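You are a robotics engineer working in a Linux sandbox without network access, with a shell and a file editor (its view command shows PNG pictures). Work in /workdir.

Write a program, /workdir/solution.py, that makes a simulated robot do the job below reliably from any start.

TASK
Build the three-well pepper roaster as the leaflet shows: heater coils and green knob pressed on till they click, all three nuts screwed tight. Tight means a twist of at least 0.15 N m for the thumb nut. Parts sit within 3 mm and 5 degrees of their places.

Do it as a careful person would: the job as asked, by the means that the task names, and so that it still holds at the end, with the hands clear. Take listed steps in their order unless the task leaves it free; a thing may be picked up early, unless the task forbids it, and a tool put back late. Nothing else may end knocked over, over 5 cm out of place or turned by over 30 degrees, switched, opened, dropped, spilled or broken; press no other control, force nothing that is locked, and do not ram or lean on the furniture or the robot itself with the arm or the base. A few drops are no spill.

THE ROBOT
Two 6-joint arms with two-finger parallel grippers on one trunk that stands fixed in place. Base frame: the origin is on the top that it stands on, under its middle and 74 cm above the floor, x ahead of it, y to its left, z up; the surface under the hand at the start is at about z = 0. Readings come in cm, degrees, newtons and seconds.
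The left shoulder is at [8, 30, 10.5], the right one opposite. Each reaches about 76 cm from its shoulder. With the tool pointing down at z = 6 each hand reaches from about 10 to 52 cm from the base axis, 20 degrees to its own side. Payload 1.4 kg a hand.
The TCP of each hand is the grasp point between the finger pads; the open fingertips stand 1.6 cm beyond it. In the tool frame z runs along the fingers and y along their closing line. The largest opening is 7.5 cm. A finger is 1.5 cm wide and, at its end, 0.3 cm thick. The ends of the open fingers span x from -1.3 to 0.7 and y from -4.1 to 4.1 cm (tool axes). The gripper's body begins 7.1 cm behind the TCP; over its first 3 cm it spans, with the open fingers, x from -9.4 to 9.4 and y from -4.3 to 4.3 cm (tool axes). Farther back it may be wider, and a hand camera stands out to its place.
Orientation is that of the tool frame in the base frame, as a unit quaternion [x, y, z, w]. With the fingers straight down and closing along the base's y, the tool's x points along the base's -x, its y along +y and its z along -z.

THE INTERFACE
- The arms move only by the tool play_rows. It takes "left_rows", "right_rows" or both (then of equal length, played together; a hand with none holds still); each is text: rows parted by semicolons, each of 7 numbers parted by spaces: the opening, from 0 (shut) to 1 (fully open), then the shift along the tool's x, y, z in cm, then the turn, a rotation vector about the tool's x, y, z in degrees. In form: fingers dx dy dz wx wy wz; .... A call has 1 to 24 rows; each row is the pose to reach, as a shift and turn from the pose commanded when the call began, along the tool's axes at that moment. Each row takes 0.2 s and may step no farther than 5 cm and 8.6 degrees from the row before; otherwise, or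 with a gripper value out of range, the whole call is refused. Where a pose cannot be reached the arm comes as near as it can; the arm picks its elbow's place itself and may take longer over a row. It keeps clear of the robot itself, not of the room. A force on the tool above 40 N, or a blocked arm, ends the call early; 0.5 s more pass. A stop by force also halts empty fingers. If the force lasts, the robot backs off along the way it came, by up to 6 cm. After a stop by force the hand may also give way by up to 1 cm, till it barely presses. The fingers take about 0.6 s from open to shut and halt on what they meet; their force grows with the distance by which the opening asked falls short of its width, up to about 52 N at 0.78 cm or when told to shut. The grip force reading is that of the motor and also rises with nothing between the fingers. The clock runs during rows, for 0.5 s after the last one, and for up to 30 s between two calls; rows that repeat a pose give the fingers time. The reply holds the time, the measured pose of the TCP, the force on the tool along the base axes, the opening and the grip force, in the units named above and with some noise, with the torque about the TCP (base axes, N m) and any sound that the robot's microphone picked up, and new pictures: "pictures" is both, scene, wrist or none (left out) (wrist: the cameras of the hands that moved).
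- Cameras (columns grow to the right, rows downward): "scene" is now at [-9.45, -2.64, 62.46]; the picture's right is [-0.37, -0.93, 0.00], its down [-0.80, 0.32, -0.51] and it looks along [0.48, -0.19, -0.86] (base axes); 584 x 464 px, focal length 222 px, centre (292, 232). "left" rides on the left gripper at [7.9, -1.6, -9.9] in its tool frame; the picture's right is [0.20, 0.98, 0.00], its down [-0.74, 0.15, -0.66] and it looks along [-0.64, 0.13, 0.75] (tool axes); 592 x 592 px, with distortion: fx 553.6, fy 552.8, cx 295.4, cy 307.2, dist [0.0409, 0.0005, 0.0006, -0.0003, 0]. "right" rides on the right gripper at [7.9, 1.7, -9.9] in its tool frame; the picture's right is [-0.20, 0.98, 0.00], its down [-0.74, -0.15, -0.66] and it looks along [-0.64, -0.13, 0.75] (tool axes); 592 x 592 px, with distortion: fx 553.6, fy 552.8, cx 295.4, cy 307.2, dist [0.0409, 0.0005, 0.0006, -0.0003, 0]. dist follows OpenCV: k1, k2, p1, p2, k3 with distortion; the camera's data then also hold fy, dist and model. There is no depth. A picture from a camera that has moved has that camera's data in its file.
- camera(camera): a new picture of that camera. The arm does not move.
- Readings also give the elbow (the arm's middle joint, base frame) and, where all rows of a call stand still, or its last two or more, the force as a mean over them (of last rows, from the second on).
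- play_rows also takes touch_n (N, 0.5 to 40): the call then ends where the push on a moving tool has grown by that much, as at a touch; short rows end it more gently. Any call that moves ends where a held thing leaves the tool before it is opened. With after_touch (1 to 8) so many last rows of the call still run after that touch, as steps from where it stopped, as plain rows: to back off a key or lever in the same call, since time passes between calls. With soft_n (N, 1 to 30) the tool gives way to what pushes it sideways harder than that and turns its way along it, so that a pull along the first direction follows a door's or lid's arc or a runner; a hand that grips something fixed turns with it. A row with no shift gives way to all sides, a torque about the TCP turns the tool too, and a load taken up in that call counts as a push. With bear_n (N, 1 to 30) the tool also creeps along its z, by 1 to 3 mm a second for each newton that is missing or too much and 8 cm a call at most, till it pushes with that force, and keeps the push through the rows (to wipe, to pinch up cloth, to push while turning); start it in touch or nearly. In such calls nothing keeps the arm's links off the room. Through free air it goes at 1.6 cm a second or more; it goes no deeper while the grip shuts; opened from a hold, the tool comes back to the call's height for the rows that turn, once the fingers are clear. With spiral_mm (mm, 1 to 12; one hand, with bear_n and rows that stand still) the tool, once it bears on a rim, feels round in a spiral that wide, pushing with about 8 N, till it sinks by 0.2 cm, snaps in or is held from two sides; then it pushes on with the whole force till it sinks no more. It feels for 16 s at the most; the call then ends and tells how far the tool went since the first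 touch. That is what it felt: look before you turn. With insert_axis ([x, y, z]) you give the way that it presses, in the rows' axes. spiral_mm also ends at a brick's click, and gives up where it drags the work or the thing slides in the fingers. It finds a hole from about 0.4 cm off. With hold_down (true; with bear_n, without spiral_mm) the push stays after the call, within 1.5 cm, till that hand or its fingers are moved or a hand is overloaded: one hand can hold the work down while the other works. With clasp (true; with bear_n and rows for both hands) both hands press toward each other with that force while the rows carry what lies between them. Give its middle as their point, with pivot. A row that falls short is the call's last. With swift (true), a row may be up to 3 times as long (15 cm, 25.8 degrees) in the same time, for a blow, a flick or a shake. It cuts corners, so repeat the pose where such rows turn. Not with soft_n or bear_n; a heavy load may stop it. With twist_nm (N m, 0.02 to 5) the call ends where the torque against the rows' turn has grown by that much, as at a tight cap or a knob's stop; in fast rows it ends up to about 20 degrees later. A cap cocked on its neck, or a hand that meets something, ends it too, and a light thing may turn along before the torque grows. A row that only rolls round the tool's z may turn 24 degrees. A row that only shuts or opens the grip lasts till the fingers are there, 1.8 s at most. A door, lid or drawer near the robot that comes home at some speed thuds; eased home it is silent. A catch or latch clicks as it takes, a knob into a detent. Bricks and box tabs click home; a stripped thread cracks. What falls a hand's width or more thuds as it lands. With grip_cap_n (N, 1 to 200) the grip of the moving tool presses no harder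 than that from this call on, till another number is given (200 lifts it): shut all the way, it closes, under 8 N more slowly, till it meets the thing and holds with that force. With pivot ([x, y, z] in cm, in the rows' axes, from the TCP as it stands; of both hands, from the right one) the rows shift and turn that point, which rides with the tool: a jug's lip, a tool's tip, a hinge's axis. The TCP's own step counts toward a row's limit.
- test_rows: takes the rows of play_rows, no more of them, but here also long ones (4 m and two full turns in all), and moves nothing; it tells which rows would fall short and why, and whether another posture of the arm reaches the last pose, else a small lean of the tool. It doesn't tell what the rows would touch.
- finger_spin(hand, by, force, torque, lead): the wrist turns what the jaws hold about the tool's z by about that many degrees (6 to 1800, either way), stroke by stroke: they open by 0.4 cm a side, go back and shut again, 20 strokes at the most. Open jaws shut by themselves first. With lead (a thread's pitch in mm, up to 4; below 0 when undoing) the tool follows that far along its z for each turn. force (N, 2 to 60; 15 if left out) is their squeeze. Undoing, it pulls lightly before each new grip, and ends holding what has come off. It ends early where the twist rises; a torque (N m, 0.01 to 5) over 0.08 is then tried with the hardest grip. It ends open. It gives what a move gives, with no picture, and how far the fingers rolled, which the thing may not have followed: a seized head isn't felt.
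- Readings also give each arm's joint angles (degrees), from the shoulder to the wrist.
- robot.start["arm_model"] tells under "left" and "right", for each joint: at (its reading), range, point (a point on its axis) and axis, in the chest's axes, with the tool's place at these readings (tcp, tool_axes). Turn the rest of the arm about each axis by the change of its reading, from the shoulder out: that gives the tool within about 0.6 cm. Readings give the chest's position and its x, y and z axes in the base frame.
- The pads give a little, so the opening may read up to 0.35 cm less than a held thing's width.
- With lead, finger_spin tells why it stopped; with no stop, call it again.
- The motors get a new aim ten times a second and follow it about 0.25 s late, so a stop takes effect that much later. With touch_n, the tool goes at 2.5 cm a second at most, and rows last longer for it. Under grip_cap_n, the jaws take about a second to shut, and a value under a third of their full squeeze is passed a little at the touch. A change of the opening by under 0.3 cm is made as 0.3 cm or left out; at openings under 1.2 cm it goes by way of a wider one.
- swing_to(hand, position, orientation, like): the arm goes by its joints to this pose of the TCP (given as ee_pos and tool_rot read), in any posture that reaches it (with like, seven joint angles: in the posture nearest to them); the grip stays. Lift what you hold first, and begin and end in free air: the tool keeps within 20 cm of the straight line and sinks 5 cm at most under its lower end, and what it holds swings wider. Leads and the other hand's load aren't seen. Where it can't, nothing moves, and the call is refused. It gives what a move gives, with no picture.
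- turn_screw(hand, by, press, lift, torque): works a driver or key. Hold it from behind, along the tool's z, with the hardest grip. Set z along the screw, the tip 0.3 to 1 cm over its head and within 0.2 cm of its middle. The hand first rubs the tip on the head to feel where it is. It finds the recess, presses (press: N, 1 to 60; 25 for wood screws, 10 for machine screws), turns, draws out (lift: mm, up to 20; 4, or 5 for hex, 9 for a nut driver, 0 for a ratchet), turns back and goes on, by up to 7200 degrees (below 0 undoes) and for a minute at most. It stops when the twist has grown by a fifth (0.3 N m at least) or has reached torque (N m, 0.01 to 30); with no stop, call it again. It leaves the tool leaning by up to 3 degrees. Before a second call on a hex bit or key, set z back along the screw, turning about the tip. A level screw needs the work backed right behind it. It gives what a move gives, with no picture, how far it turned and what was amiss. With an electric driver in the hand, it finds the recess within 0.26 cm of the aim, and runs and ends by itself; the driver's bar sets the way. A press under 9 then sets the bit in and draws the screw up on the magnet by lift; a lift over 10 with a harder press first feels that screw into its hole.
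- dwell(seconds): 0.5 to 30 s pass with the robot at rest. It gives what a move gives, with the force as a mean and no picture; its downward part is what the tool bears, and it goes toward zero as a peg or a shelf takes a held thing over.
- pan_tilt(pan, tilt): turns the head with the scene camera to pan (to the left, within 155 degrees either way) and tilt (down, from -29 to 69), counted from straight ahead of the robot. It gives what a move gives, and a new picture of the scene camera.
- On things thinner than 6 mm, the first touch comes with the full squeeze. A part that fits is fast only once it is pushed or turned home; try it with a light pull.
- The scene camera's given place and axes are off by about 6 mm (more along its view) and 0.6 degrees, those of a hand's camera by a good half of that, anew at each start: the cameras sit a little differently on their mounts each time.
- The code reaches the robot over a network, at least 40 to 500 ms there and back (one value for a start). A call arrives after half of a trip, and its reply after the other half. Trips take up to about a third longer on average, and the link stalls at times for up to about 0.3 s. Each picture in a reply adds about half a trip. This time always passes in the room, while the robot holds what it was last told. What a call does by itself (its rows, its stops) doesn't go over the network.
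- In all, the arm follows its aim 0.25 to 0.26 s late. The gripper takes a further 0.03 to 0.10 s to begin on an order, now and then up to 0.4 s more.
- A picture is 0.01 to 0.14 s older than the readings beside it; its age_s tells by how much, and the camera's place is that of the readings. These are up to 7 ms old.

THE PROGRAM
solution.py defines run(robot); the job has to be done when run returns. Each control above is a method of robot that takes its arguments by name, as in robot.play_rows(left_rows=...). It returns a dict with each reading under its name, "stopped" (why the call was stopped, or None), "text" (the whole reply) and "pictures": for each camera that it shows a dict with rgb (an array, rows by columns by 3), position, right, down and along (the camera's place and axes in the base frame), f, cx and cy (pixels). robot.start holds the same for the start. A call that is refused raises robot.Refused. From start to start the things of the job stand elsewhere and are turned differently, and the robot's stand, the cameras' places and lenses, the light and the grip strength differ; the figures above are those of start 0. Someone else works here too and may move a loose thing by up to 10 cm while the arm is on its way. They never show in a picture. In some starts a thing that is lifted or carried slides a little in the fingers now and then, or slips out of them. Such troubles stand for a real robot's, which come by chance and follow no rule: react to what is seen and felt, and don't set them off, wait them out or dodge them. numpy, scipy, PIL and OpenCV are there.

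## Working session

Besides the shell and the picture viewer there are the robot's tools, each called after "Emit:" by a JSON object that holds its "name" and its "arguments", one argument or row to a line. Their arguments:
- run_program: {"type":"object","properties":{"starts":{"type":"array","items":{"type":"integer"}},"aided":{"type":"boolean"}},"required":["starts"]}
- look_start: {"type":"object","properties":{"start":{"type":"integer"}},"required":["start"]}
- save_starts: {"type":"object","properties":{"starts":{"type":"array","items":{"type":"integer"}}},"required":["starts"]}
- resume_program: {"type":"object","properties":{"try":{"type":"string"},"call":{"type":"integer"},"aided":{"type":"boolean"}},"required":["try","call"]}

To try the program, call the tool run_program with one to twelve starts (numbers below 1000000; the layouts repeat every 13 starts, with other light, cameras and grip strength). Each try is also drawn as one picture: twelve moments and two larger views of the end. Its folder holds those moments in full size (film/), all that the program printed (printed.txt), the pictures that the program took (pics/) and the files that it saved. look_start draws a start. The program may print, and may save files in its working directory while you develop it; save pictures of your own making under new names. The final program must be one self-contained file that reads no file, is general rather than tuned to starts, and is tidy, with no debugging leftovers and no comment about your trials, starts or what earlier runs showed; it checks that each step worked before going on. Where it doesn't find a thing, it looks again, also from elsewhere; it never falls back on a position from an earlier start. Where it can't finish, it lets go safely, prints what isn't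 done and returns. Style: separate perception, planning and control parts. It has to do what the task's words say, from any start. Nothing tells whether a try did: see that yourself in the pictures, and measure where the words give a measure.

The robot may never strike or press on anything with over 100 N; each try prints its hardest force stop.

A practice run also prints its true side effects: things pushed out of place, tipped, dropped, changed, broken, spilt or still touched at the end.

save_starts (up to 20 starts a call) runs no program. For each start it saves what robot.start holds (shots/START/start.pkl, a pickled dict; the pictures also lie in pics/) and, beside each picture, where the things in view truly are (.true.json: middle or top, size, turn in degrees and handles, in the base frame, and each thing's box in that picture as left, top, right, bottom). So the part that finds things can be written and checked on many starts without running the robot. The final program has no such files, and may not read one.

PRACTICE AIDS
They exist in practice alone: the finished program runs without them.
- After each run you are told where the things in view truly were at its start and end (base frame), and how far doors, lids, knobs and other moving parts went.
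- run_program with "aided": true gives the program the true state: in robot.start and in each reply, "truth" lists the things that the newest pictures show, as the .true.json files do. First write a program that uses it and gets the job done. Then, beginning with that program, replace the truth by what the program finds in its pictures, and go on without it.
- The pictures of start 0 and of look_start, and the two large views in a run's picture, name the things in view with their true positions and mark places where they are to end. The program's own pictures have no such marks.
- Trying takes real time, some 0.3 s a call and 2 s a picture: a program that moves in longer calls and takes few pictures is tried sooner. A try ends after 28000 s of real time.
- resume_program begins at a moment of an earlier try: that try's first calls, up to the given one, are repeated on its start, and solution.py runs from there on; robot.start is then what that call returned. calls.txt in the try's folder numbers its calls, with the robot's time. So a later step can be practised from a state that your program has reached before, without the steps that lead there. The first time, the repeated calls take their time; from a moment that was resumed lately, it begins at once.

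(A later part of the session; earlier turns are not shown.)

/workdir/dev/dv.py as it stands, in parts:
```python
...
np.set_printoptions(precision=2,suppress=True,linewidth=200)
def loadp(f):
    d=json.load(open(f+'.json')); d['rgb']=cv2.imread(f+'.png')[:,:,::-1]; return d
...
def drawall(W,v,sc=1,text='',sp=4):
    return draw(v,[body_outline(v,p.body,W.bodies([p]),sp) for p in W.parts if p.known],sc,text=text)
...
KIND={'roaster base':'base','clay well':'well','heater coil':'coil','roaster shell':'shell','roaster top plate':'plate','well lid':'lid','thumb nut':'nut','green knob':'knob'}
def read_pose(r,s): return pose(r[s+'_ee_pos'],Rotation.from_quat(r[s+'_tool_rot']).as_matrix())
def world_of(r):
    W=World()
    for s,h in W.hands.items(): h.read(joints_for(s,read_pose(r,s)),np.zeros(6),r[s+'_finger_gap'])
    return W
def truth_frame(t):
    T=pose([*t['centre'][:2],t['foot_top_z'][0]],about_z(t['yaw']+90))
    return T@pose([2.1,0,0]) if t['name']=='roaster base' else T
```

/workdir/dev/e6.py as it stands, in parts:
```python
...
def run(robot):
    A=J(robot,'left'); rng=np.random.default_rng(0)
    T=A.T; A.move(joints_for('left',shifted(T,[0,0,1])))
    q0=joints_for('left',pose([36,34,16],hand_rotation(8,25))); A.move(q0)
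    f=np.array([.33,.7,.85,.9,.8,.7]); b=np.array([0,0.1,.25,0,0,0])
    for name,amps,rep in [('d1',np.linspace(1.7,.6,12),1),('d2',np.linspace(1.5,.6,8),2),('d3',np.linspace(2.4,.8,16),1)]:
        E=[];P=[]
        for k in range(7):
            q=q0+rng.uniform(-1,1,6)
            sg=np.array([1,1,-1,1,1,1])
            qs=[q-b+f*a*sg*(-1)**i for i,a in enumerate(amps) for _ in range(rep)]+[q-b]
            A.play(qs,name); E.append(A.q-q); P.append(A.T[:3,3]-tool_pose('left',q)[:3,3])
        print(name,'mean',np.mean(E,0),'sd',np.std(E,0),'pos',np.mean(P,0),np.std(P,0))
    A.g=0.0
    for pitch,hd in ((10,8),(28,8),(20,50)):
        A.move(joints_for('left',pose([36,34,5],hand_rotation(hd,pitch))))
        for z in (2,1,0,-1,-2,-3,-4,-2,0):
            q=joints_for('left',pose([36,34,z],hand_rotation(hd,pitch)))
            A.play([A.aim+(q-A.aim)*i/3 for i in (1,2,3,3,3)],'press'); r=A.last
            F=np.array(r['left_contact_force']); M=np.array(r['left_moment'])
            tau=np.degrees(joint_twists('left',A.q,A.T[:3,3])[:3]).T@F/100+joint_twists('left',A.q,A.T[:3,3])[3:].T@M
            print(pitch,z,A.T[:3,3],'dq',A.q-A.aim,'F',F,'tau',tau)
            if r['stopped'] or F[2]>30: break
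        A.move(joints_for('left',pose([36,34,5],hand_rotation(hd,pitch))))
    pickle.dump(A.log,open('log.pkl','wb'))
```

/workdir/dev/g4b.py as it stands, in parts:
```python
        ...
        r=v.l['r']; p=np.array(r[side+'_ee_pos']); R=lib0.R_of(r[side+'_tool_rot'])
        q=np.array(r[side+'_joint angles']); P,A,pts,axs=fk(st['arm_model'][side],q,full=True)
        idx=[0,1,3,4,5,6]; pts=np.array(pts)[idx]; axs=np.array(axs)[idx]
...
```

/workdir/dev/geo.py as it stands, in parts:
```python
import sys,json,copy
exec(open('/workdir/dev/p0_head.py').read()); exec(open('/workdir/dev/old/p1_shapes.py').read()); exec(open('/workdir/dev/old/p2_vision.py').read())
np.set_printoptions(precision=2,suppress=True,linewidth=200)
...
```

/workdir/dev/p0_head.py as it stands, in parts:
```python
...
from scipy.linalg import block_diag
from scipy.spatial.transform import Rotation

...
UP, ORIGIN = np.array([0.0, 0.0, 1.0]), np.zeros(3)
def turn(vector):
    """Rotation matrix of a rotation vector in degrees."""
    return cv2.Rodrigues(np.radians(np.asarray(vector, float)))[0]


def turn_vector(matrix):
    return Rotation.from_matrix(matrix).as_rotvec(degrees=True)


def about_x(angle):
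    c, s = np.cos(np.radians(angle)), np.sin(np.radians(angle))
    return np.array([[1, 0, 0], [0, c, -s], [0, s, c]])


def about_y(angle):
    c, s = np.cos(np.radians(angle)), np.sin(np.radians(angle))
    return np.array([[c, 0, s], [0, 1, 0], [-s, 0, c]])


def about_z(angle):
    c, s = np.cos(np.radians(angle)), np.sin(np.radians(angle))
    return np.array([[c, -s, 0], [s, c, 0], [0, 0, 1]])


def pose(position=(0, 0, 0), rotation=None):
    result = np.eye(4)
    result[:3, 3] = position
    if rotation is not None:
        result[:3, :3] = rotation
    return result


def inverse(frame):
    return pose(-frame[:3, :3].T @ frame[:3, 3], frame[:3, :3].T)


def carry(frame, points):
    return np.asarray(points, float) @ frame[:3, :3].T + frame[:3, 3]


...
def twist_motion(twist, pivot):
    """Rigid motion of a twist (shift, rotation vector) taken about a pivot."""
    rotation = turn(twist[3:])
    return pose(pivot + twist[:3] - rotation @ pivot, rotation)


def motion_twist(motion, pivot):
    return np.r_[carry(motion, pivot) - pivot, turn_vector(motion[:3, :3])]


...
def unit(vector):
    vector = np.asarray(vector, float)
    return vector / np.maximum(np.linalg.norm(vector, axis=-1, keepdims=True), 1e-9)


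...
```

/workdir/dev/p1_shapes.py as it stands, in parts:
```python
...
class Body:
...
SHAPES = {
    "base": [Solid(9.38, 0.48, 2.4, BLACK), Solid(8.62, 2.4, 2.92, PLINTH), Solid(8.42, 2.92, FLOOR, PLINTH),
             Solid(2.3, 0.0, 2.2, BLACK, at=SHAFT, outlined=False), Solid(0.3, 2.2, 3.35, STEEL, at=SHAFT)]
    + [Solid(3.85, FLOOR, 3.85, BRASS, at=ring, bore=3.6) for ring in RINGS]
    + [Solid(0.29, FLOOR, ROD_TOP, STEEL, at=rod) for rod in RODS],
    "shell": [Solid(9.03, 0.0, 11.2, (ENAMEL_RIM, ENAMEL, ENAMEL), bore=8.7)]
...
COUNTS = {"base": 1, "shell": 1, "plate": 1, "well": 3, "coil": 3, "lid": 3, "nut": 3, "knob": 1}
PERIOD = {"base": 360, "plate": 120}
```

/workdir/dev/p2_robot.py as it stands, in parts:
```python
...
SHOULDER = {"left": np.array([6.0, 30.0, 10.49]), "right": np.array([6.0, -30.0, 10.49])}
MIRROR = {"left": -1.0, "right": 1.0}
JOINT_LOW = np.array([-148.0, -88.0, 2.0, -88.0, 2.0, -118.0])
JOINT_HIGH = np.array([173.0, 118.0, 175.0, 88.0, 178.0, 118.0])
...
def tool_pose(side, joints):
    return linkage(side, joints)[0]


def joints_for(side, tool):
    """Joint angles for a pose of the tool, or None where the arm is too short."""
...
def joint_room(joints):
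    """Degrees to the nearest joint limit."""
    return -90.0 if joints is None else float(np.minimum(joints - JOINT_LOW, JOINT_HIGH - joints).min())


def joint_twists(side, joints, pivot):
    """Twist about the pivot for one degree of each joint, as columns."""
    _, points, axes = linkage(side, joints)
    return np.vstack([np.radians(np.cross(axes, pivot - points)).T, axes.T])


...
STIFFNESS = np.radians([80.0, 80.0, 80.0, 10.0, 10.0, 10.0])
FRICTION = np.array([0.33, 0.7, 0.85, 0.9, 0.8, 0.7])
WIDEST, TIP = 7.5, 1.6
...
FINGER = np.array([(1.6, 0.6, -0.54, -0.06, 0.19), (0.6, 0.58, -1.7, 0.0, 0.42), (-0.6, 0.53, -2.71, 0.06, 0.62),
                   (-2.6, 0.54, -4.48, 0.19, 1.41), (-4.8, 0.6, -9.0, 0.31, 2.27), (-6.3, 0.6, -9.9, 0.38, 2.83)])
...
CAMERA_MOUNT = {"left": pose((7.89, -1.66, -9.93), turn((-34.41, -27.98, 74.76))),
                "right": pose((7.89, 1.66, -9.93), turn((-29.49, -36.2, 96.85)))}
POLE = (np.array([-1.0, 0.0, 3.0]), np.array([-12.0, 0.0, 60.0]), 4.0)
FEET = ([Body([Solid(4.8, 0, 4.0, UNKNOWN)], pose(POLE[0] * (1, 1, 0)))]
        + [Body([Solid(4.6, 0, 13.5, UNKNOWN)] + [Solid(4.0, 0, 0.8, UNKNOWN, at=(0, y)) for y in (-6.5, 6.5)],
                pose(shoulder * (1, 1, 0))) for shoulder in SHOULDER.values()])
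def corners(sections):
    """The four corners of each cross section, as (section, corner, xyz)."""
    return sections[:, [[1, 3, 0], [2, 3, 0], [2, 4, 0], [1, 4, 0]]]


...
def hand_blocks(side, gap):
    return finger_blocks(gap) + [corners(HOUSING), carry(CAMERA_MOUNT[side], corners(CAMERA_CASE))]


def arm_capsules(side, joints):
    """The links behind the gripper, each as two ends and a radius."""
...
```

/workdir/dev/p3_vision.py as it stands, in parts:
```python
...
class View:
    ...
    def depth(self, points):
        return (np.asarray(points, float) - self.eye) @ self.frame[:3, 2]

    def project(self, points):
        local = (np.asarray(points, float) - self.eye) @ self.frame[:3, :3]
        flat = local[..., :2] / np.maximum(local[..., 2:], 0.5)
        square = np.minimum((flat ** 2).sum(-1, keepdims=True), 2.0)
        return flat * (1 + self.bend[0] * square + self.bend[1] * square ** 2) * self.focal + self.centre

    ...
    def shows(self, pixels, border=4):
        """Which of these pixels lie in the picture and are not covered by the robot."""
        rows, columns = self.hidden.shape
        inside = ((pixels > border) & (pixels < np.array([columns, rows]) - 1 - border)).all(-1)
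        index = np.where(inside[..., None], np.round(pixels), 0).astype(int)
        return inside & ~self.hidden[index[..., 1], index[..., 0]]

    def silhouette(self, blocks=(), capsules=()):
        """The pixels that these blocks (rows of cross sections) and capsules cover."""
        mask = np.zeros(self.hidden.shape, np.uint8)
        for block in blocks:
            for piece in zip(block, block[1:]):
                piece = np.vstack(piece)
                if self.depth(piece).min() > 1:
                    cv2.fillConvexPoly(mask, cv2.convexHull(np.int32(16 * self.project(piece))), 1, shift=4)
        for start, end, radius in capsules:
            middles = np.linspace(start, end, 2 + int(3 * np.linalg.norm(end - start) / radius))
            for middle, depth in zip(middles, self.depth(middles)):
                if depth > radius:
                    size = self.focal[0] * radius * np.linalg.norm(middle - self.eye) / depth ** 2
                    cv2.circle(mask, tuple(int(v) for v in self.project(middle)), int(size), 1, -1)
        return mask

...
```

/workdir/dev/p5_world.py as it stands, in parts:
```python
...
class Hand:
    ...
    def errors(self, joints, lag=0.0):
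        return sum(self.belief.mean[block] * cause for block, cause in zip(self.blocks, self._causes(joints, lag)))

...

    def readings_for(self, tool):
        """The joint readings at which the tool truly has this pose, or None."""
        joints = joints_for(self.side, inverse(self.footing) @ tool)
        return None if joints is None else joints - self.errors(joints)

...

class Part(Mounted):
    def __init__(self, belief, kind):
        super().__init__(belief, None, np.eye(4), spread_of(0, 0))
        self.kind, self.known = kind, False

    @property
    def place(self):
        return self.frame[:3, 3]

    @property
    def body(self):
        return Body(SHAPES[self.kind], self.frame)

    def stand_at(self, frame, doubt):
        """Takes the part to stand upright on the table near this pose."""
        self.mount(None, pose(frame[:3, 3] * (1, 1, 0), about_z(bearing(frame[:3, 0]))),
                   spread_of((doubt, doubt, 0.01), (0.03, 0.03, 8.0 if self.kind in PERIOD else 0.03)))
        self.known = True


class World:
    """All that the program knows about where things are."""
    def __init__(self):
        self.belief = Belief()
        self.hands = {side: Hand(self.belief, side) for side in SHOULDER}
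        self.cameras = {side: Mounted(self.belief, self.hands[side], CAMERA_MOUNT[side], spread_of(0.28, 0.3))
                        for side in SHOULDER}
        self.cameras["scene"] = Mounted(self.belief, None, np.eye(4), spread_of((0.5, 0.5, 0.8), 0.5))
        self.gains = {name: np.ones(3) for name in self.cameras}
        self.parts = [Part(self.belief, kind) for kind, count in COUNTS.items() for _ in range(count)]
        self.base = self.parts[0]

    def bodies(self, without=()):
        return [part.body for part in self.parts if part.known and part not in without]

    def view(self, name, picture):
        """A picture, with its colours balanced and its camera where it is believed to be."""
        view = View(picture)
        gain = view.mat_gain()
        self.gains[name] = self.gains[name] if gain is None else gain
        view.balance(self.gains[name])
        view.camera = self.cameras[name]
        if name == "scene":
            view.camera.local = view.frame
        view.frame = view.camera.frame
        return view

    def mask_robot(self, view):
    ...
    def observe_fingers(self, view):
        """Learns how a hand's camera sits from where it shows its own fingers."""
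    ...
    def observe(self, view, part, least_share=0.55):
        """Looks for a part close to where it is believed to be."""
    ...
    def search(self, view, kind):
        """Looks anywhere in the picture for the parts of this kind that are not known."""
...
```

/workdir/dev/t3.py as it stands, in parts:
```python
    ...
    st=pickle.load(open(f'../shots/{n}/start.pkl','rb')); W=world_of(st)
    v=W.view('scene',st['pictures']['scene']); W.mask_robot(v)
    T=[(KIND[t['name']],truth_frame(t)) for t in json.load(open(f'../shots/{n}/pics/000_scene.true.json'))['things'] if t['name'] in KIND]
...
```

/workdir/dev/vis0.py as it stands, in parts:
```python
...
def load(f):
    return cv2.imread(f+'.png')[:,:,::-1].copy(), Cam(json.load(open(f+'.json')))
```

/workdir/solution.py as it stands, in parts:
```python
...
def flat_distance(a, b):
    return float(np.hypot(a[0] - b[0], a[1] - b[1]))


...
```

```bash
cd /workdir/dev; cat > p6_plan.py <<'EOF'
# ======================================================================================
# Planning: free space, routes and viewpoints. Joint angles here are the true ones.
# ======================================================================================
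FAR_ENOUGH, TRAVEL_GAP, LEAST_ROOM = 4.0, 2.5, 2.5


class Trouble(Exception):
    """A step cannot go on as planned."""


def _skin(block, spacing):
    """Points on the sides and ends of a block."""
    rings = [ring for low, high in zip(block, block[1:]) for ring in
             np.linspace(low, high, 2 + int(np.linalg.norm(high - low, axis=1).max() / spacing))[:-1]] + [block[-1]]
    lines = [(ring[k], ring[k - 1]) for ring in rings for k in range(4)]
    lines += [((ring[0] + ring[3]) / 2, (ring[1] + ring[2]) / 2) for ring in (block[0], block[-1])]
    return np.vstack([np.linspace(start, end, 1 + int(np.linalg.norm(end - start) / spacing), endpoint=False)
                      for start, end in lines])


def _beads(capsules):
    """Capsules as strings of spheres, in rows of x, y, z and radius."""
    return np.vstack([np.linspace(np.r_[start, radius], np.r_[end, radius], 2 + int(np.linalg.norm(end - start) / radius))
                      for start, end, radius in capsules])


def _as_beads(points, radius):
    return np.c_[points, np.broadcast_to(radius, len(points))]


_FINGER_SKIN = np.vstack([_skin(corners(FINGER[:4]), 0.6), _skin(corners(FINGER[3:]), 1.1)])
FINGER_BEADS = _as_beads(_FINGER_SKIN, 0.035 * (TIP - _FINGER_SKIN[:, 2]))
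CASE_BEADS = {side: _as_beads(np.vstack([_skin(block, 1.3) for block in hand_blocks(side, 0)[2:]]), 0.4)
              for side in SHOULDER}


def hand_beads(side, gap):
    one = FINGER_BEADS + (0, gap / 2, 0, 0)
    return np.vstack([one, one * (1, -1, 1, 1), CASE_BEADS[side]])


def body_beads(body):
    beads = []
    for solid in body.solids:
        angles = np.linspace(0, 2 * np.pi, 6 + int(5 * solid.radius), endpoint=False)
        for height in np.linspace(solid.foot, solid.top, 2 + int((solid.top - solid.foot) / 3)):
            beads.append(np.c_[solid.x + solid.radius * np.cos(angles), solid.y + solid.radius * np.sin(angles),
                               np.full(len(angles), height)])
    return _as_beads(carry(body.frame, np.vstack(beads)), 0.0)


def body_gap(beads, body):
    """The least distance between spheres and a body, up to FAR_ENOUGH."""
    local = (beads[:, :3] - body.place) @ body.frame[:3, :3]
    reach = FAR_ENOUGH + beads[:, 3]
    near = (local[:, 2] < body.height + reach) & (np.hypot(local[:, 0], local[:, 1]) < body.radius + reach)
    if not near.any():
        return FAR_ENOUGH
    (x, y, z), radii, least = local[near].T, beads[near, 3], FAR_ENOUGH
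    for solid in body.solids:
        aside = np.hypot(x - solid.x, y - solid.y) - solid.radius
        for hole_x, hole_y, radius in solid.holes:
            aside = np.maximum(aside, radius - np.hypot(x - hole_x, y - hole_y))
        above = np.maximum(solid.foot - z, z - solid.top)
        distance = np.where((aside > 0) & (above > 0), np.hypot(aside, above), np.maximum(aside, above))
        least = min(least, (distance - radii).min())
    return least


class Space:
    """The room that one arm has, with what it holds, among the things as they are now believed to be."""

    def __init__(self, world, side, load=None, ignore=()):
        self.side, hand = side, world.hands[side]
        self.footing, self.errors, self.here = hand.footing, hand.errors(hand.joints), hand.true_joints
        self.bodies = world.bodies(without=[load, *ignore]) + FEET
        self.load = np.zeros((0, 4)) if load is None else body_beads(Body(SHAPES[load.kind], load.relative))
        other = world.hands[OTHER[side]]
        gripper = [(carry(other.frame, (x, 0, -7)), carry(other.frame, (0, 0, -1)), 4.5) for x in (-7, 7)]
        self.robot = _beads(arm_capsules(other.side, other.true_joints) + gripper + [POLE])
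        self.back, self.left, self.right = world.bounds

    def tool_at(self, joints):
        return self.footing @ tool_pose(self.side, joints)

    def room(self, joints):
        return -90.0 if joints is None else joint_room(joints - self.errors)

    def solve(self, tool, room=LEAST_ROOM):
        joints = joints_for(self.side, inverse(self.footing) @ tool)
        return joints if self.room(joints) >= room else None

    def gap(self, joints, opening, table=True):
        """The least distance of arm, hand and load from anything else, up to FAR_ENOUGH."""
        tool, capsules = self.tool_at(joints), arm_capsules(self.side, joints)
        held = np.vstack([hand_beads(self.side, opening), self.load])
        held[:, :3] = carry(tool, held[:, :3])
        upper, lower = _beads(capsules[:2]), _beads(capsules[2:])
        beads = np.vstack([lower, held])
        x, y, z, radii = beads.T
        leaflet = np.minimum(0.88 * (self.back + 0.52 * np.minimum(z, 28) - x), 99)
        walls = np.minimum(np.maximum(leaflet, np.minimum(z - 28, 72 - x)), np.minimum(self.left - y, y - self.right))
        least = min(FAR_ENOUGH, (walls - radii).min(), (z - radii).min() if table else FAR_ENOUGH)
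        coarse = np.vstack([upper, lower, held[::12] + (0, 0, 0, 1.0)])
        least = min(least, (cdist(coarse[:, :3], self.robot[:, :3]) - coarse[:, 3:] - self.robot[:, 3]).min() - 1.0)
        low, high = (beads[:, :3] - radii[:, None]).min(0), (beads[:, :3] + radii[:, None]).max(0)
        for body in self.bodies:
            reach = max(body.radius, body.height) + FAR_ENOUGH
            if (body.place > low - reach).all() and (body.place < high + reach).all():
                least = min(least, body_gap(beads, body))
        return least

    def raised(self, joints, height):
        """A posture with the TCP above its present place, leaning and drawn in no more than the arm needs."""
        tool = self.tool_at(joints)
        if tool[2, 3] >= height:
            return joints
        out = unit((tool[:3, 3] - SHOULDER[self.side]) * (1, 1, 0))
        changes = [(pull, pitch) for pull in (0, 2, 5, 9, 14, -3, -7, -12) for pitch in range(0, 66, 3)]
        for pull, pitch in sorted(changes, key=lambda change: 4 * abs(change[0]) + change[1]):
            found = self.solve(pose(np.r_[tool[:2, 3], height] - pull * out, turn(pitch * np.cross(out, UP)) @ tool[:3, :3]))
            if found is not None:
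                return found
        return joints

    def ascent(self, joints, height):
        steps = [joints]
        start = self.tool_at(joints)[2, 3]
        for level in np.linspace(start, height, 2 + int(max(height - start, 0) / 3.5))[1:]:
            steps.append(self.raised(steps[-1], level))
        return steps

    def stride(self, start, end):
        """The length of a move, with turns counted as the way that they take the hand's corners."""
        motion = inverse(self.tool_at(start)) @ self.tool_at(end)
        return max(np.linalg.norm(motion[:3, 3]), 0.55 * np.linalg.norm(turn_vector(motion[:3, :3])),
                   0.45 * np.abs(end - start).max())

    def dense(self, stops):
        return np.vstack([np.linspace(start, end, 1 + int(self.stride(start, end) / 1.5), endpoint=False)
                          for start, end in zip(stops, stops[1:])] + [stops[-1]])

    def _slack(self, path, opening, end_gaps):
        """The gaps along a path, or None where it comes closer to something than its ends require."""
        places = np.array([self.tool_at(joints)[:3, 3] for joints in path])
        needed = np.minimum.reduce([0.7 * max(gap, 0) + min(gap, 0) - 0.15 + 0.2 * np.linalg.norm(places - end, axis=1)
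                                    for gap, end in zip(end_gaps, places[[0, -1]])])
        gaps = np.zeros(len(path))
        for index in np.argsort(np.arange(len(path)) % 4, kind="stable"):
            gaps[index] = self.gap(path[index], opening)
            if gaps[index] < min(needed[index], TRAVEL_GAP):
                return None
        return gaps

    def route(self, goal, opening, start=None):
        """A clear path to these joint angles, and the gaps along it: straight, or else over the top."""
        start = self.here if start is None else start
        end_gaps = [self.gap(joints, opening) for joints in (start, goal)]
        heights = [self.tool_at(joints)[2, 3] for joints in (start, goal)]
        tops = [0.0] + [top for top in (8, 12, 16, 20, 24, 28, 33, 39) if top > min(heights)]
        for folded in (False, True):
            for top in tops:
                up, down = self.ascent(start, top), self.ascent(goal, top)[::-1]
                between = [np.r_[end[0], PARKED[1:5], end[5]] for end in (up[-1], down[0])] if folded else []
                path = self.dense(up + between + down)
                gaps = self._slack(path, opening, end_gaps)
                if gaps is not None:
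                    return path, gaps
        raise Trouble(f"the {self.side} arm has no clear way")

    def viewpoints(self, target, distance, opening=WIDEST, elevations=(50, 65, 85), azimuths=range(0, 360, 30)):
        """Postures from which the hand's camera sees a point, the handiest first."""
        found, mount = [], inverse(CAMERA_MOUNT[self.side])
        for elevation in elevations:
            for azimuth in azimuths:
                camera = about_z(azimuth) @ about_y(-90 - elevation)
                for roll in range(0, 360, 30):
                    frame = pose(target - distance * camera[:, 2], camera @ about_z(roll) @ about_x(-9))
                    joints = self.solve(frame @ mount, 6.0)
                    if joints is not None and abs(joints[4] - 90) < 60:
                        found.append(joints)
        for joints in sorted(found, key=lambda joints: np.linalg.norm((joints - self.here) * (1, 1, 1, 0.6, 0.6, 0.4))):
            if self.gap(joints, opening) >= TRAVEL_GAP + 0.5:
                yield joints


EOF
cat > p7_control.py <<'EOF'
# ======================================================================================
# Control: moving the soft arms exactly, and pushing with a known force
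# ======================================================================================
MOST_ROWS = 24
SHAKE = FRICTION * (1, 1, -1, 1, 1, 1)
CALMING = np.linspace(1.5, 0.6, 8)


class Arm:
    """Drives one arm in joint space. `aim` is the commanded posture, `droop` how far the arm rests from it."""

    def __init__(self, rig, side):
        self.rig, self.side, self.hand = rig, side, rig.world.hands[side]
        self.aim, self.droop, self.opening = None, np.array([0.0, 0.15, 0.1, 0.0, 0.0, 0.0]), WIDEST
        self.force, self.load, self.aim_known = np.zeros(3), None, False

    def read(self, reply):
        rotation = Rotation.from_quat(reply[self.side + "_tool_rot"]).as_matrix()
        joints = joints_for(self.side, pose(reply[self.side + "_ee_pos"], rotation))
        if joints is None:
            joints = np.delete(reply[self.side + "_joint angles"], 2)
        if self.aim is None:
            self.aim = joints - self.droop
        self.hand.read(joints, joints - self.aim, reply[self.side + "_finger_gap"])
        self.force = np.array(reply[self.side + "_contact_force"])

    def space(self, ignore=()):
        return Space(self.rig.world, self.side, self.load, ignore)

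    def aim_for(self, joints, force=ORIGIN, point=None):
        """The command that brings the true joints here while the tool exerts a force at a point."""
        tool = self.hand.footing @ tool_pose(self.side, joints)
        pulls = [(force, tool[:3, 3] if point is None else point)]
        if self.load is not None:
            pulls.append((WEIGHT[self.load.kind] * UP, (tool @ self.load.relative)[:3, 3]))
        torques = sum(np.degrees(joint_twists(self.side, joints, at)[:3]).T @ pull for pull, at in pulls) / 100
        lag = -torques / STIFFNESS
        return joints - self.hand.errors(joints, lag * 0) - lag - self.droop

    def play(self, aims, openings=None, pictures=False, **options):
        """Plays these commanded postures, one a row. Gives the last reply."""
        aims = np.clip(aims, JOINT_LOW + 0.3, JOINT_HIGH - 0.3)
        openings = np.broadcast_to(self.opening if openings is None else openings, len(aims))
        for first in range(0, len(aims), MOST_ROWS):
            start, rows = inverse(tool_pose(self.side, self.aim)), []
            for aim, opening in zip(aims[first:first + MOST_ROWS], openings[first:]):
                step = start @ tool_pose(self.side, aim)
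                values = [np.clip(opening / WIDEST, 0, 1), *step[:3, 3], *turn_vector(step[:3, :3])]
                rows.append(" ".join(f"{value:.4f}" for value in values))
            if pictures and first + MOST_ROWS >= len(aims):
                options["pictures"] = pictures
            reply = self.rig.robot.play_rows(**{self.side + "_rows": ";".join(rows)}, **options)
            self.aim, self.opening = aim, opening
            if reply["stopped"]:
                self.aim, self.aim_known = None, False
            self.rig.read(reply)
            if reply["stopped"]:
                raise Trouble(f"the {self.side} arm was stopped: {reply['stopped']}")
        return reply

    def _bridged(self, aims):
        """The aims, led up to from the present one in steps that a row may take."""
        count = int(np.abs(aims[0] - self.aim).max() / 1.5)
        return np.vstack([np.linspace(self.aim, aims[0], count + 2)[1:-1], aims])

    def travel(self, goal, opening=None, ignore=(), pictures=False):
        """Goes to a posture by a clear way, the slower the closer it comes to things."""
        space = self.space(ignore)
        opening = self.opening if opening is None else opening
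        path, gaps = space.route(goal, max(opening, self.hand.gap))
        return self.follow(space, path, gaps, opening, pictures)

    def follow(self, space, path, gaps, opening=None, pictures=False):
        lengths = np.array([space.stride(start, end) for start, end in zip(path, path[1:])]) + 1e-3
        speeds = np.clip(0.5 + 0.85 * ndimage.minimum_filter1d(gaps, 3), 0.6, 3.8)
        way = np.r_[0, np.cumsum(lengths)]
        speeds = np.minimum(speeds, np.sqrt(1.0 + 1.6 * np.minimum(way, way[-1] - way)))
        times = np.r_[0, np.cumsum(2 * lengths / (speeds[1:] + speeds[:-1]))]
        moments = np.linspace(0, times[-1], 2 + int(times[-1]))[1:]
        rows = np.array([np.interp(moments, times, column) for column in np.transpose(path)]).T
        aims = [self.aim_for(joints) for joints in rows]
        return self.play(self._bridged(aims + aims[-1:] * bool(pictures)), opening, pictures)

    def shaken(self, aims, calming=CALMING):
        """These aims with a fine shake laid over them that frees the joints of friction, and then dies away."""
        sizes = np.r_[np.full((len(aims) + 1) // 2, 1.1), calming]
        shake = np.repeat(sizes * (-1) ** np.arange(len(sizes))[::-1], 2)
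        middles = np.vstack([aims, np.tile(aims[-1], (len(shake) - len(aims), 1))])
        return np.vstack([middles + shake[:, None] * SHAKE, aims[-1]])

    def settle(self, tool, within=0.1, pictures=False, speed=0.6):
        """Brings the tool to a nearby pose in free air along a straight line."""
        for attempt in range(3):
            line = self.line(tool, speed)
            aims = [self.aim_for(joints) for joints in line]
            reply = self.play(self._bridged(self.shaken(aims)), pictures=pictures if attempt == 0 else False)
            miss = self.hand.joints - self.aim - (line[-1] - self.hand.errors(line[-1]) - aims[-1])
            if self.aim_known:
                self.droop = self.droop + miss * np.where(np.abs(miss) > 0.4, 0.8, 0.25)
            else:
                self.aim, self.aim_known = self.aim + miss, True
            if pictures or np.linalg.norm(self.hand.frame[:3, 3] - tool[:3, 3]) < within:
                break
        return reply

    def line(self, tool, speed):
        """True joint angles along the straight way to a pose, `speed` cm apart."""
        start = self.hand.frame
        twist = motion_twist(tool @ inverse(start), start[:3, 3])
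        count = 1 + int(max(np.linalg.norm(twist[:3]), 0.2 * np.linalg.norm(twist[3:])) / speed)
        to_arm = inverse(self.hand.footing)
        line = [joints_for(self.side, to_arm @ twist_motion(share * twist, start[:3, 3]) @ start)
                for share in np.linspace(0, 1, count + 1)[1:]]
        if any(joints is None for joints in line):
            raise Trouble(f"the {self.side} arm is too short")
        return line

    def grip(self, opening, **options):
        return self.play([self.aim] * 2, opening, **options)


class Rig:
    """The robot with its two arms, and the world that its readings and pictures keep up to date."""

    def __init__(self, robot):
        self.robot, self.world = robot, World()
        self.arms = {side: Arm(self, side) for side in SHOULDER}
        self.read(robot.start)

    def read(self, reply):
        for arm in self.arms.values():
            arm.read(reply)

    def view(self, name, reply=None):
        """The picture of a camera in a reply, or a new one, with the robot masked out."""
        reply = self.robot.camera(camera=name) if reply is None else reply
        view = self.world.view(name, reply["pictures"][name])
        if name in self.world.uncalibrated and self.arms[name].load is None and self.world.observe_fingers(view).good:
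            self.world.uncalibrated.remove(name)
        self.world.mask_robot(view)
        return view


EOF
python - <<'EOF'
s=open('p0_head.py').read()
s=s.replace("from scipy.spatial.transform","from scipy.spatial.distance import cdist\nfrom scipy.spatial.transform")
open('p0_head.py','w').write(s)
s=open('p2_robot.py').read()
s=s.replace('MIRROR = {"left": -1.0, "right": 1.0}\n','MIRROR, OTHER = {"left": -1.0, "right": 1.0}, {"left": "right", "right": "left"}\nPARKED = np.array([0.0, -50.0, 100.0, 60.0, 90.0, 0.0])\n')
open('p2_robot.py','w').write(s)
s=open('p1_shapes.py').read()
s=s.replace('PERIOD = {"base": 360, "plate": 120}\n','PERIOD = {"base": 360, "plate": 120}\nWEIGHT = {"shell": 2.0, "plate": 1.0, "well": 1.0, "coil": 1.0, "lid": 0.2, "nut": 0.2, "knob": 0.1}\n')
open('p1_shapes.py','w').write(s)
s=open('p5_world.py').read()
s=s.replace("        self.base = self.parts[0]\n","        self.base = self.parts[0]\n        self.uncalibrated, self.bounds = set(SHOULDER), (47.0, 50.0, -75.0)\n")
s=s.replace('''    def view(self, name, picture):''','''    def take_bounds(self):
        """The leaflet stands just behind the parts, and the room ends some way beside them."""
        bodies = self.bodies()
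        self.bounds = (max([self.bounds[0]] + [body.place[0] + body.solids[0].radius - 0.5 for body in bodies]),
                       max([self.bounds[1]] + [body.place[1] + 18 for body in bodies]),
                       min([self.bounds[2]] + [body.place[1] - 25 for body in bodies]))

    def view(self, name, picture):''')
a=s.index("    def readings_for"); b=s.index("class Part(")
s=s[:a].rstrip()+"\n\n\n"+s[b:]
open('p5_world.py','w').write(s)
EOF
grep -n "MIRROR\[side\]" p2_robot.py; python - <<'EOF'
from dv import *
for s in ('left','right'):
    print(s,tool_pose(s,PARKED+[-40,0,0,0,0,0])[:3,3]); c=arm_capsules(s,np.array([0,0,100,80,90,0.])); print([np.r_[a,b] for a,b,r in c])
print(len(hand_beads('left',3)))
EOF
```

```text
21:    sign = MIRROR[side]
41:    sign, fingers = MIRROR[side], tool[:3, 2]
117:    outward = axes[4] * MIRROR[side]
left [19.6  41.41 35.45]
[array([ 8.  , 30.  , 10.49,  8.  , 30.  , 36.89]), array([ 8.  , 30.  , 36.89,  9.02, 30.  , 42.98]), array([ 9.02, 30.  , 42.98, 33.17, 30.  , 38.54]), array([33.17, 30.  , 38.54, 27.17, 30.  , 38.54]), array([29.17, 30.  , 31.14, 25.17, 30.  , 31.14]), array([33.17, 30.  , 31.14, 33.17, 30.  , 25.02]), array([29.77, 30.  , 26.52, 18.95, 27.94, 26.71])]
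right [ 19.6  -41.41  35.45]
[array([  8.  , -30.  ,  10.49,   8.  , -30.  ,  36.89]), array([  8.  , -30.  ,  36.89,   9.02, -30.  ,  42.98]), array([  9.02, -30.  ,  42.98,  33.17, -30.  ,  38.54]), array([ 33.17, -30.  ,  38.54,  27.17, -30.  ,  38.54]), array([ 29.17, -30.  ,  31.14,  25.17, -30.  ,  31.14]), array([ 33.17, -30.  ,  31.14,  33.17, -30.  ,  25.02]), array([ 29.77, -30.  ,  26.52,  18.95, -27.94,  26.71])]
902
```

```bash
cd /workdir/dev; sed -i 's/outward = axes\[4\] \* MIRROR\[side\]/outward = -axes[4] * MIRROR[side]/' p2_robot.py
cat > p8_job.py <<'EOF'
# ======================================================================================
# The job
# ======================================================================================
ASIDE = {"left": -30.0, "right": -55.0}


class Job:
    def __init__(self, robot):
        self.rig = Rig(robot)
        self.world, self.arms = self.rig.world, self.rig.arms

    def rise_from_start(self):
        """Straight up and back, before anything is known about the table."""
        for arm in self.arms.values():
            self.rig.view(arm.side, self.rig.robot.start)
            space = arm.space()
            up = space.ascent(space.raised(space.here, space.tool_at(space.here)[2, 3] + 1.5), 30.0)
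            path = space.dense([space.here] + up + [PARKED])
            arm.follow(space, path, np.linspace(0.5, 12, len(path)))

    def park(self, arm, swing=None):
        goal = np.r_[ASIDE[arm.side] if swing is None else swing, PARKED[1:]]
        if np.abs(arm.hand.joints - goal).max() > 8:
            arm.travel(goal)

    def take_in(self, view):
        """Refines all the known parts that a view shows, and searches it for the others."""
        for part in self.world.parts:
            if part.known and view.shows(view.project(carry(part.frame, UP * part.body.height / 2)), -30):
                self.world.observe(view, part)
        for kind in COUNTS:
            self.world.search(view, kind)
        self.world.take_bounds()


EOF
cat > dbg.py <<'EOF'
import pickle,time,json,os,sys,traceback
np.set_printoptions(precision=2,suppress=True,linewidth=220)
_src=open('/workdir/dev/dv.py').read()
exec(_src[_src.index('def loadp'):])
class Spy:
    def __init__(s,robot,n=0): s.r=robot; s.n=n; s.start=robot.start; s.Refused=robot.Refused; s.last=robot.start; s.truth=robot.start.get('truth'); s.t=robot.start['time_s']
    def __getattr__(s,k):
        if k.startswith('__'): raise AttributeError(k)
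        f=getattr(s.r,k)
        def g(**kw):
            r=f(**kw); s.n+=1; s.last=r; s.t=r.get('time_s',s.t)
            if r.get('pictures') and r.get('truth'): s.truth=r['truth']
            ex=[l for l in r['text'].split('\n') if not l.startswith(('left','right','chest','head','time','truth','picture'))]
            if ex and k!='camera': print('  [%d t=%.0f] %s'%(s.n,s.t,' | '.join(ex)[:300]))
            return r
        return g
VIEWS=[]
def spy_views(rig):
    old=Rig.view
    def view(self,name,reply=None):
        v=old(self,name,reply); r=self.robot; v.tag='%03d_%s'%(r.n,name)
        pickle.dump(dict(name=name,world=self.world,truth=r.truth,picture={k:x for k,x in (reply or r.last)['pictures'][name].items()}),open('v%s.pkl'%v.tag,'wb'))
        return v
    Rig.view=view
def save(job,name):
    r=job.rig.robot; job.rig.robot=None; pickle.dump((job,r.n,r.truth),open('ck_%s.pkl'%name,'wb')); job.rig.robot=r; print('CHECKPOINT',name,'call',r.n,'t',r.t)
def load(robot,path):
    job,n,tr=pickle.load(open('/workdir/runs/'+path,'rb')); job.rig.robot=Spy(robot,n); job.rig.robot.truth=tr; spy_views(job.rig); return job
def fresh(robot):
    job=Job(Spy(robot)); spy_views(job.rig); return job
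def show(job,v,text='',sc=1): cv2.imwrite('o%s.jpg'%v.tag,drawall(job.world,v,sc,v.tag+' '+text)[:,:,::-1])
def things(job):
    t=job.rig.robot.truth
    return [x for x in (t['things'] if isinstance(t,dict) else t) if x['name'] in KIND]
def fill(job):
    W=job.world
    for t in things(job):
        F=truth_frame(t); k=KIND[t['name']]; ps=[p for p in W.parts if p.kind==k]
        if not any(p.known and flat_distance(p.place,F[:3,3])<3 for p in ps):
            fr=[p for p in ps if not p.known]
            print('  filled' if fr else '  WRONG',k,F[:2,3])
            if fr: fr[0].stand_at(F,0.5)
    W.take_bounds()
import types
_m=types.ModuleType('solmod'); sys.modules['solmod']=_m
for _k,_v in list(globals().items()):
    if isinstance(_v,type) and _v.__module__ in (__name__,'builtins') and _k in ('Belief','Mounted','Hand','Part','World','Arm','Rig','Job','Grip','Grasp','Body','Solid','Seat'): _v.__module__='solmod'; setattr(_m,_k,_v)
EOF
cat >> dv.py <<'EOF'
#END
sys.modules.setdefault('solmod',sys.modules[__name__])
EOF
sed -i "s/^exec(_src\[_src.index('def loadp'):\])/exec(_src[_src.index('def loadp'):_src.index('#END')])/" dbg.py
cat > x1.py <<'EOF'
def run(robot):
    job=fresh(robot); W=job.world; rig=job.rig
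    job.rise_from_start()
    v=rig.view('scene'); job.take_in(v); show(job,v,sc=2); fill(job)
    for a in job.arms.values(): job.park(a)
    v=rig.view('scene'); job.take_in(v); show(job,v,sc=2); fill(job)
    print([p.kind for p in W.parts if not p.known],W.bounds)
    save(job,'survey')
    K=lambda k:[p for p in W.parts if p.kind==k and p.known]
    for side,ts in (('left',[(W.base,36),(K('well')[0],30),(K('coil')[0],25),(K('lid')[0],17),(K('lid')[1],17)]),('right',[(W.base,36),(K('shell')[0],32),(K('plate')[0],28),(K('nut')[0],17),(K('knob')[0],17),('shaft',22)])):
        a=job.arms[side]
        for p,d in ts:
            tg=carry(W.base.frame,SHAFT+UP*3) if p=='shaft' else carry(p.frame,UP*p.body.height/2)
            for el in ((35,45),(65,80)):
                q=next(a.space().viewpoints(tg,d,elevations=el),None)
                if q is None: print('no view',side,getattr(p,'kind',p),el); continue
                try: r=a.travel(q,pictures='wrist')
                except Trouble as e: print(e); continue
                v=rig.view(side,r); T0=a.hand.frame; o=''
                for x in sorted(W.parts,key=lambda x:x is not p):
                    if x.known and v.shows(v.project(carry(x.frame,UP*x.body.height/2)),-30):
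                        f=W.observe(v,x); o+=' %s %.2f%s'%(x.kind,f.share,'' if f.good else '!')
                print(v.tag,motion_twist(a.hand.frame@inverse(T0),T0[:3,3]),o); show(job,v)
        job.park(a)
        print(side,[W.belief.mean[b] for b in a.hand.blocks[:3]],W.belief.mean[a.hand.stand.block],W.uncalibrated)
    save(job,'end')
EOF
cat > mk.sh <<'EOF'
#!/bin/bash
cd /workdir/dev; cat p[0-9]_*.py dbg.py "$@" > ../solution.py; python -m py_compile ../solution.py
EOF
chmod +x mk.sh; ./mk.sh x1.py
```

```text
(no output)
```

Emit:
{"name": "run_program", "arguments": {
  "starts": [1,4],
  "aided": true
}}

```text
start 1: the program crashed; ended at 27 s after 8 calls; force stops 0; side effects: none; picture: runs/009_start1/film.png
truly, at the start (base frame, cm): roaster base middle [28.4, -15.0, 7.8], turned -90.0 degrees; clay well middle [42.5, 1.4, 5.6], turned -103.0 degrees; clay well middle [43.6, 11.3, 5.6], turned -101.0 degrees; clay well middle [38.6, 20.8, 5.6], turned -77.0 degrees; roaster shell middle [38.5, -40.3, 5.6], turned -109.0 degrees; roaster top plate middle [18.6, -54.0, 1.4], turned -68.0 degrees; well lid middle [14.7, 1.0, 1.6], turned -125.0 degrees; well lid middle [19.0, 11.0, 1.6], turned -99.0 degrees; well lid middle [10.8, 11.4, 1.6], turned -91.0 degrees; heater coil middle [28.4, 2.2, 3.7], turned -82.0 degrees; heater coil middle [31.4, 12.1, 3.7], turned -91.0 degrees; heater coil middle [29.2, 23.5, 3.7], turned -90.0 degrees; thumb nut middle [12.8, -16.1, 0.7], turned -78.0 degrees; thumb nut middle [13.9, -28.8, 0.7], turned -118.0 degrees; thumb nut middle [22.3, -33.5, 0.7], turned -109.0 degrees; green knob middle [13.5, -8.2, 0.9], turned -83.0 degrees
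truly, at the end (base frame, cm): roaster base middle [28.4, -15.0, 7.8], turned -90.0 degrees; clay well middle [42.5, 1.4, 5.6], turned -103.0 degrees; clay well middle [43.6, 11.3, 5.6], turned -101.0 degrees; clay well middle [38.6, 20.8, 5.6], turned -77.0 degrees; roaster shell middle [38.5, -40.3, 5.6], turned -109.0 degrees; roaster top plate middle [18.6, -54.0, 1.4], turned -68.0 degrees; well lid middle [14.7, 1.0, 1.6], turned -125.0 degrees; well lid middle [19.0, 11.0, 1.6], turned -99.0 degrees; well lid middle [10.8, 11.4, 1.6], turned -91.0 degrees; heater coil middle [28.4, 2.2, 3.7], turned -82.0 degrees; heater coil middle [31.4, 12.1, 3.7], turned -91.0 degrees; heater coil middle [29.2, 23.5, 3.7], turned -90.0 degrees; thumb nut middle [12.8, -16.1, 0.7], turned -78.0 degrees; thumb nut middle [13.9, -28.8, 0.7], turned -118.0 degrees; thumb nut middle [22.3, -33.5, 0.7], turned -109.0 degrees; green knob middle [13.5, -8.2, 0.9], turned -83.0 degrees
  filled nut [ 12.8 -16.1]
  filled nut [ 13.9 -28.8]
  filled nut [ 22.3 -33.5]
[] (np.float64(48.45110500592228), 50.0, np.float64(-79.44578990317419))
CHECKPOINT survey call 6 t 17.8
007_left [ 0.19  0.12  0.09  0.32 -0.21  0.94]  base 0.79 shell 0.85 coil 0.67
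Traceback (most recent call last):
  File "solution.py", line 1317, in run
    if x.known and v.shows(v.project(carry(x.frame,UP*x.body.height/2)),-30):
                   ~~~~~~~^^^^^^^^^^^^^^^^^^^^^^^^^^^^^^^^^^^^^^^^^^^^^^^^^^
  File "solution.py", line 363, in shows
    return inside & ~self.hidden[index[..., 1], index[..., 0]]
                     ~~~~~~~~~~~^^^^^^^^^^^^^^^^^^^^^^^^^^^^^^
IndexError: index 608 is out of bounds for axis 1 with size 592

start 4: the program crashed; ended at 29 s after 8 calls; force stops 0; side effects: none; picture: runs/009_start4/film.png
truly, at the start (base frame, cm): roaster base middle [30.0, 5.5, 7.8], turned -88.0 degrees; clay well middle [40.5, 22.3, 5.6], turned -86.0 degrees; clay well middle [38.0, 32.6, 5.6], turned -94.0 degrees; clay well middle [39.9, 43.9, 5.6], turned -70.0 degrees; roaster shell middle [40.5, -20.7, 5.6], turned -70.0 degrees; roaster top plate middle [27.5, -36.8, 1.4], turned -72.0 degrees; well lid middle [6.5, 12.6, 1.6], turned -66.0 degrees; well lid middle [20.4, 32.9, 1.6], turned -109.0 degrees; well lid middle [13.6, 41.5, 1.6], turned -91.0 degrees; heater coil middle [30.9, 21.1, 3.7], turned -97.0 degrees; heater coil middle [29.4, 30.8, 3.7], turned -92.0 degrees; thumb nut middle [13.5, 3.3, 0.7], turned -85.0 degrees; thumb nut middle [14.2, -3.5, 0.7], turned -116.0 degrees; thumb nut middle [12.1, -16.0, 0.7], turned -117.0 degrees; green knob middle [14.7, 14.5, 0.9], turned -103.0 degrees; leaflet middle [63.1, 15.9, 13.3], turned -85.0 degrees
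truly, at the end (base frame, cm): roaster base middle [30.0, 5.5, 7.8], turned -88.0 degrees; clay well middle [40.5, 22.3, 5.6], turned -86.0 degrees; clay well middle [38.0, 32.6, 5.6], turned -94.0 degrees; clay well middle [39.9, 43.9, 5.6], turned -70.0 degrees; roaster shell middle [40.5, -20.7, 5.6], turned -70.0 degrees; roaster top plate middle [27.5, -36.8, 1.4], turned -72.0 degrees; well lid middle [6.5, 12.6, 1.6], turned -66.0 degrees; well lid middle [20.4, 32.9, 1.6], turned -109.0 degrees; well lid middle [13.6, 41.5, 1.6], turned -91.0 degrees; heater coil middle [30.9, 21.1, 3.7], turned -97.0 degrees; heater coil middle [29.4, 30.8, 3.7], turned -92.0 degrees; heater coil middle [29.6, 44.4, 3.7], turned -91.0 degrees; thumb nut middle [13.5, 3.3, 0.7], turned -85.0 degrees; thumb nut middle [14.2, -3.5, 0.7], turned -116.0 degrees; thumb nut middle [12.1, -16.0, 0.7], turned -117.0 degrees; green knob middle [14.7, 14.5, 0.9], turned -103.0 degrees
  filled lid [13.6 41.5]
  filled coil [30.9 21.1]
  filled coil [29.6 44.4]
  filled nut [13.5  3.3]
  filled nut [14.2 -3.5]
  filled nut [ 12.1 -16. ]
[] (np.float64(50.300181181351626), np.float64(63.69173557278736), -75.0)
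CHECKPOINT survey call 6 t 18.8
007_left [0.22 0.69 0.06 0.1  0.51 1.16]  base 0.78 shell 0.79 coil 0.73
Traceback (most recent call last):
  File "solution.py", line 1317, in run
    if x.known and v.shows(v.project(carry(x.frame,UP*x.body.height/2)),-30):
                   ~~~~~~~^^^^^^^^^^^^^^^^^^^^^^^^^^^^^^^^^^^^^^^^^^^^^^^^^^
  File "solution.py", line 363, in shows
    return inside & ~self.hidden[index[..., 1], index[..., 0]]
                     ~~~~~~~~~~~^^^^^^^^^^^^^^^^^^^^^^^^^^^^^^
IndexError: index 614 is out of bounds for axis 0 with size 592
```

```bash
cd /workdir/dev; python - <<'EOF'
s=open('p3_vision.py').read()
s=s.replace('''    def silhouette(''','''    def covers(self, body):
        """Whether a fair share of a body lies in the picture."""
        middle = carry(body.frame, UP * body.height / 2)
        margin = 0.6 * max(body.radius, body.height / 2) * self.focal / max(self.depth(middle), 1)
        return self.depth(middle) > 2 and (np.abs(self.project(middle) - self.centre) < self.centre + margin).all()

    def silhouette(''')
open('p3_vision.py','w').write(s)
EOF
sed -i 's/view.shows(view.project(carry(part.frame, UP \* part.body.height \/ 2)), -30)/view.covers(part.body)/' p8_job.py; sed -i 's/v.shows(v.project(carry(x.frame,UP\*x.body.height\/2)),-30)/v.covers(x.body)/' x1.py; ./mk.sh x1.py
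```

```text
(no output)
```

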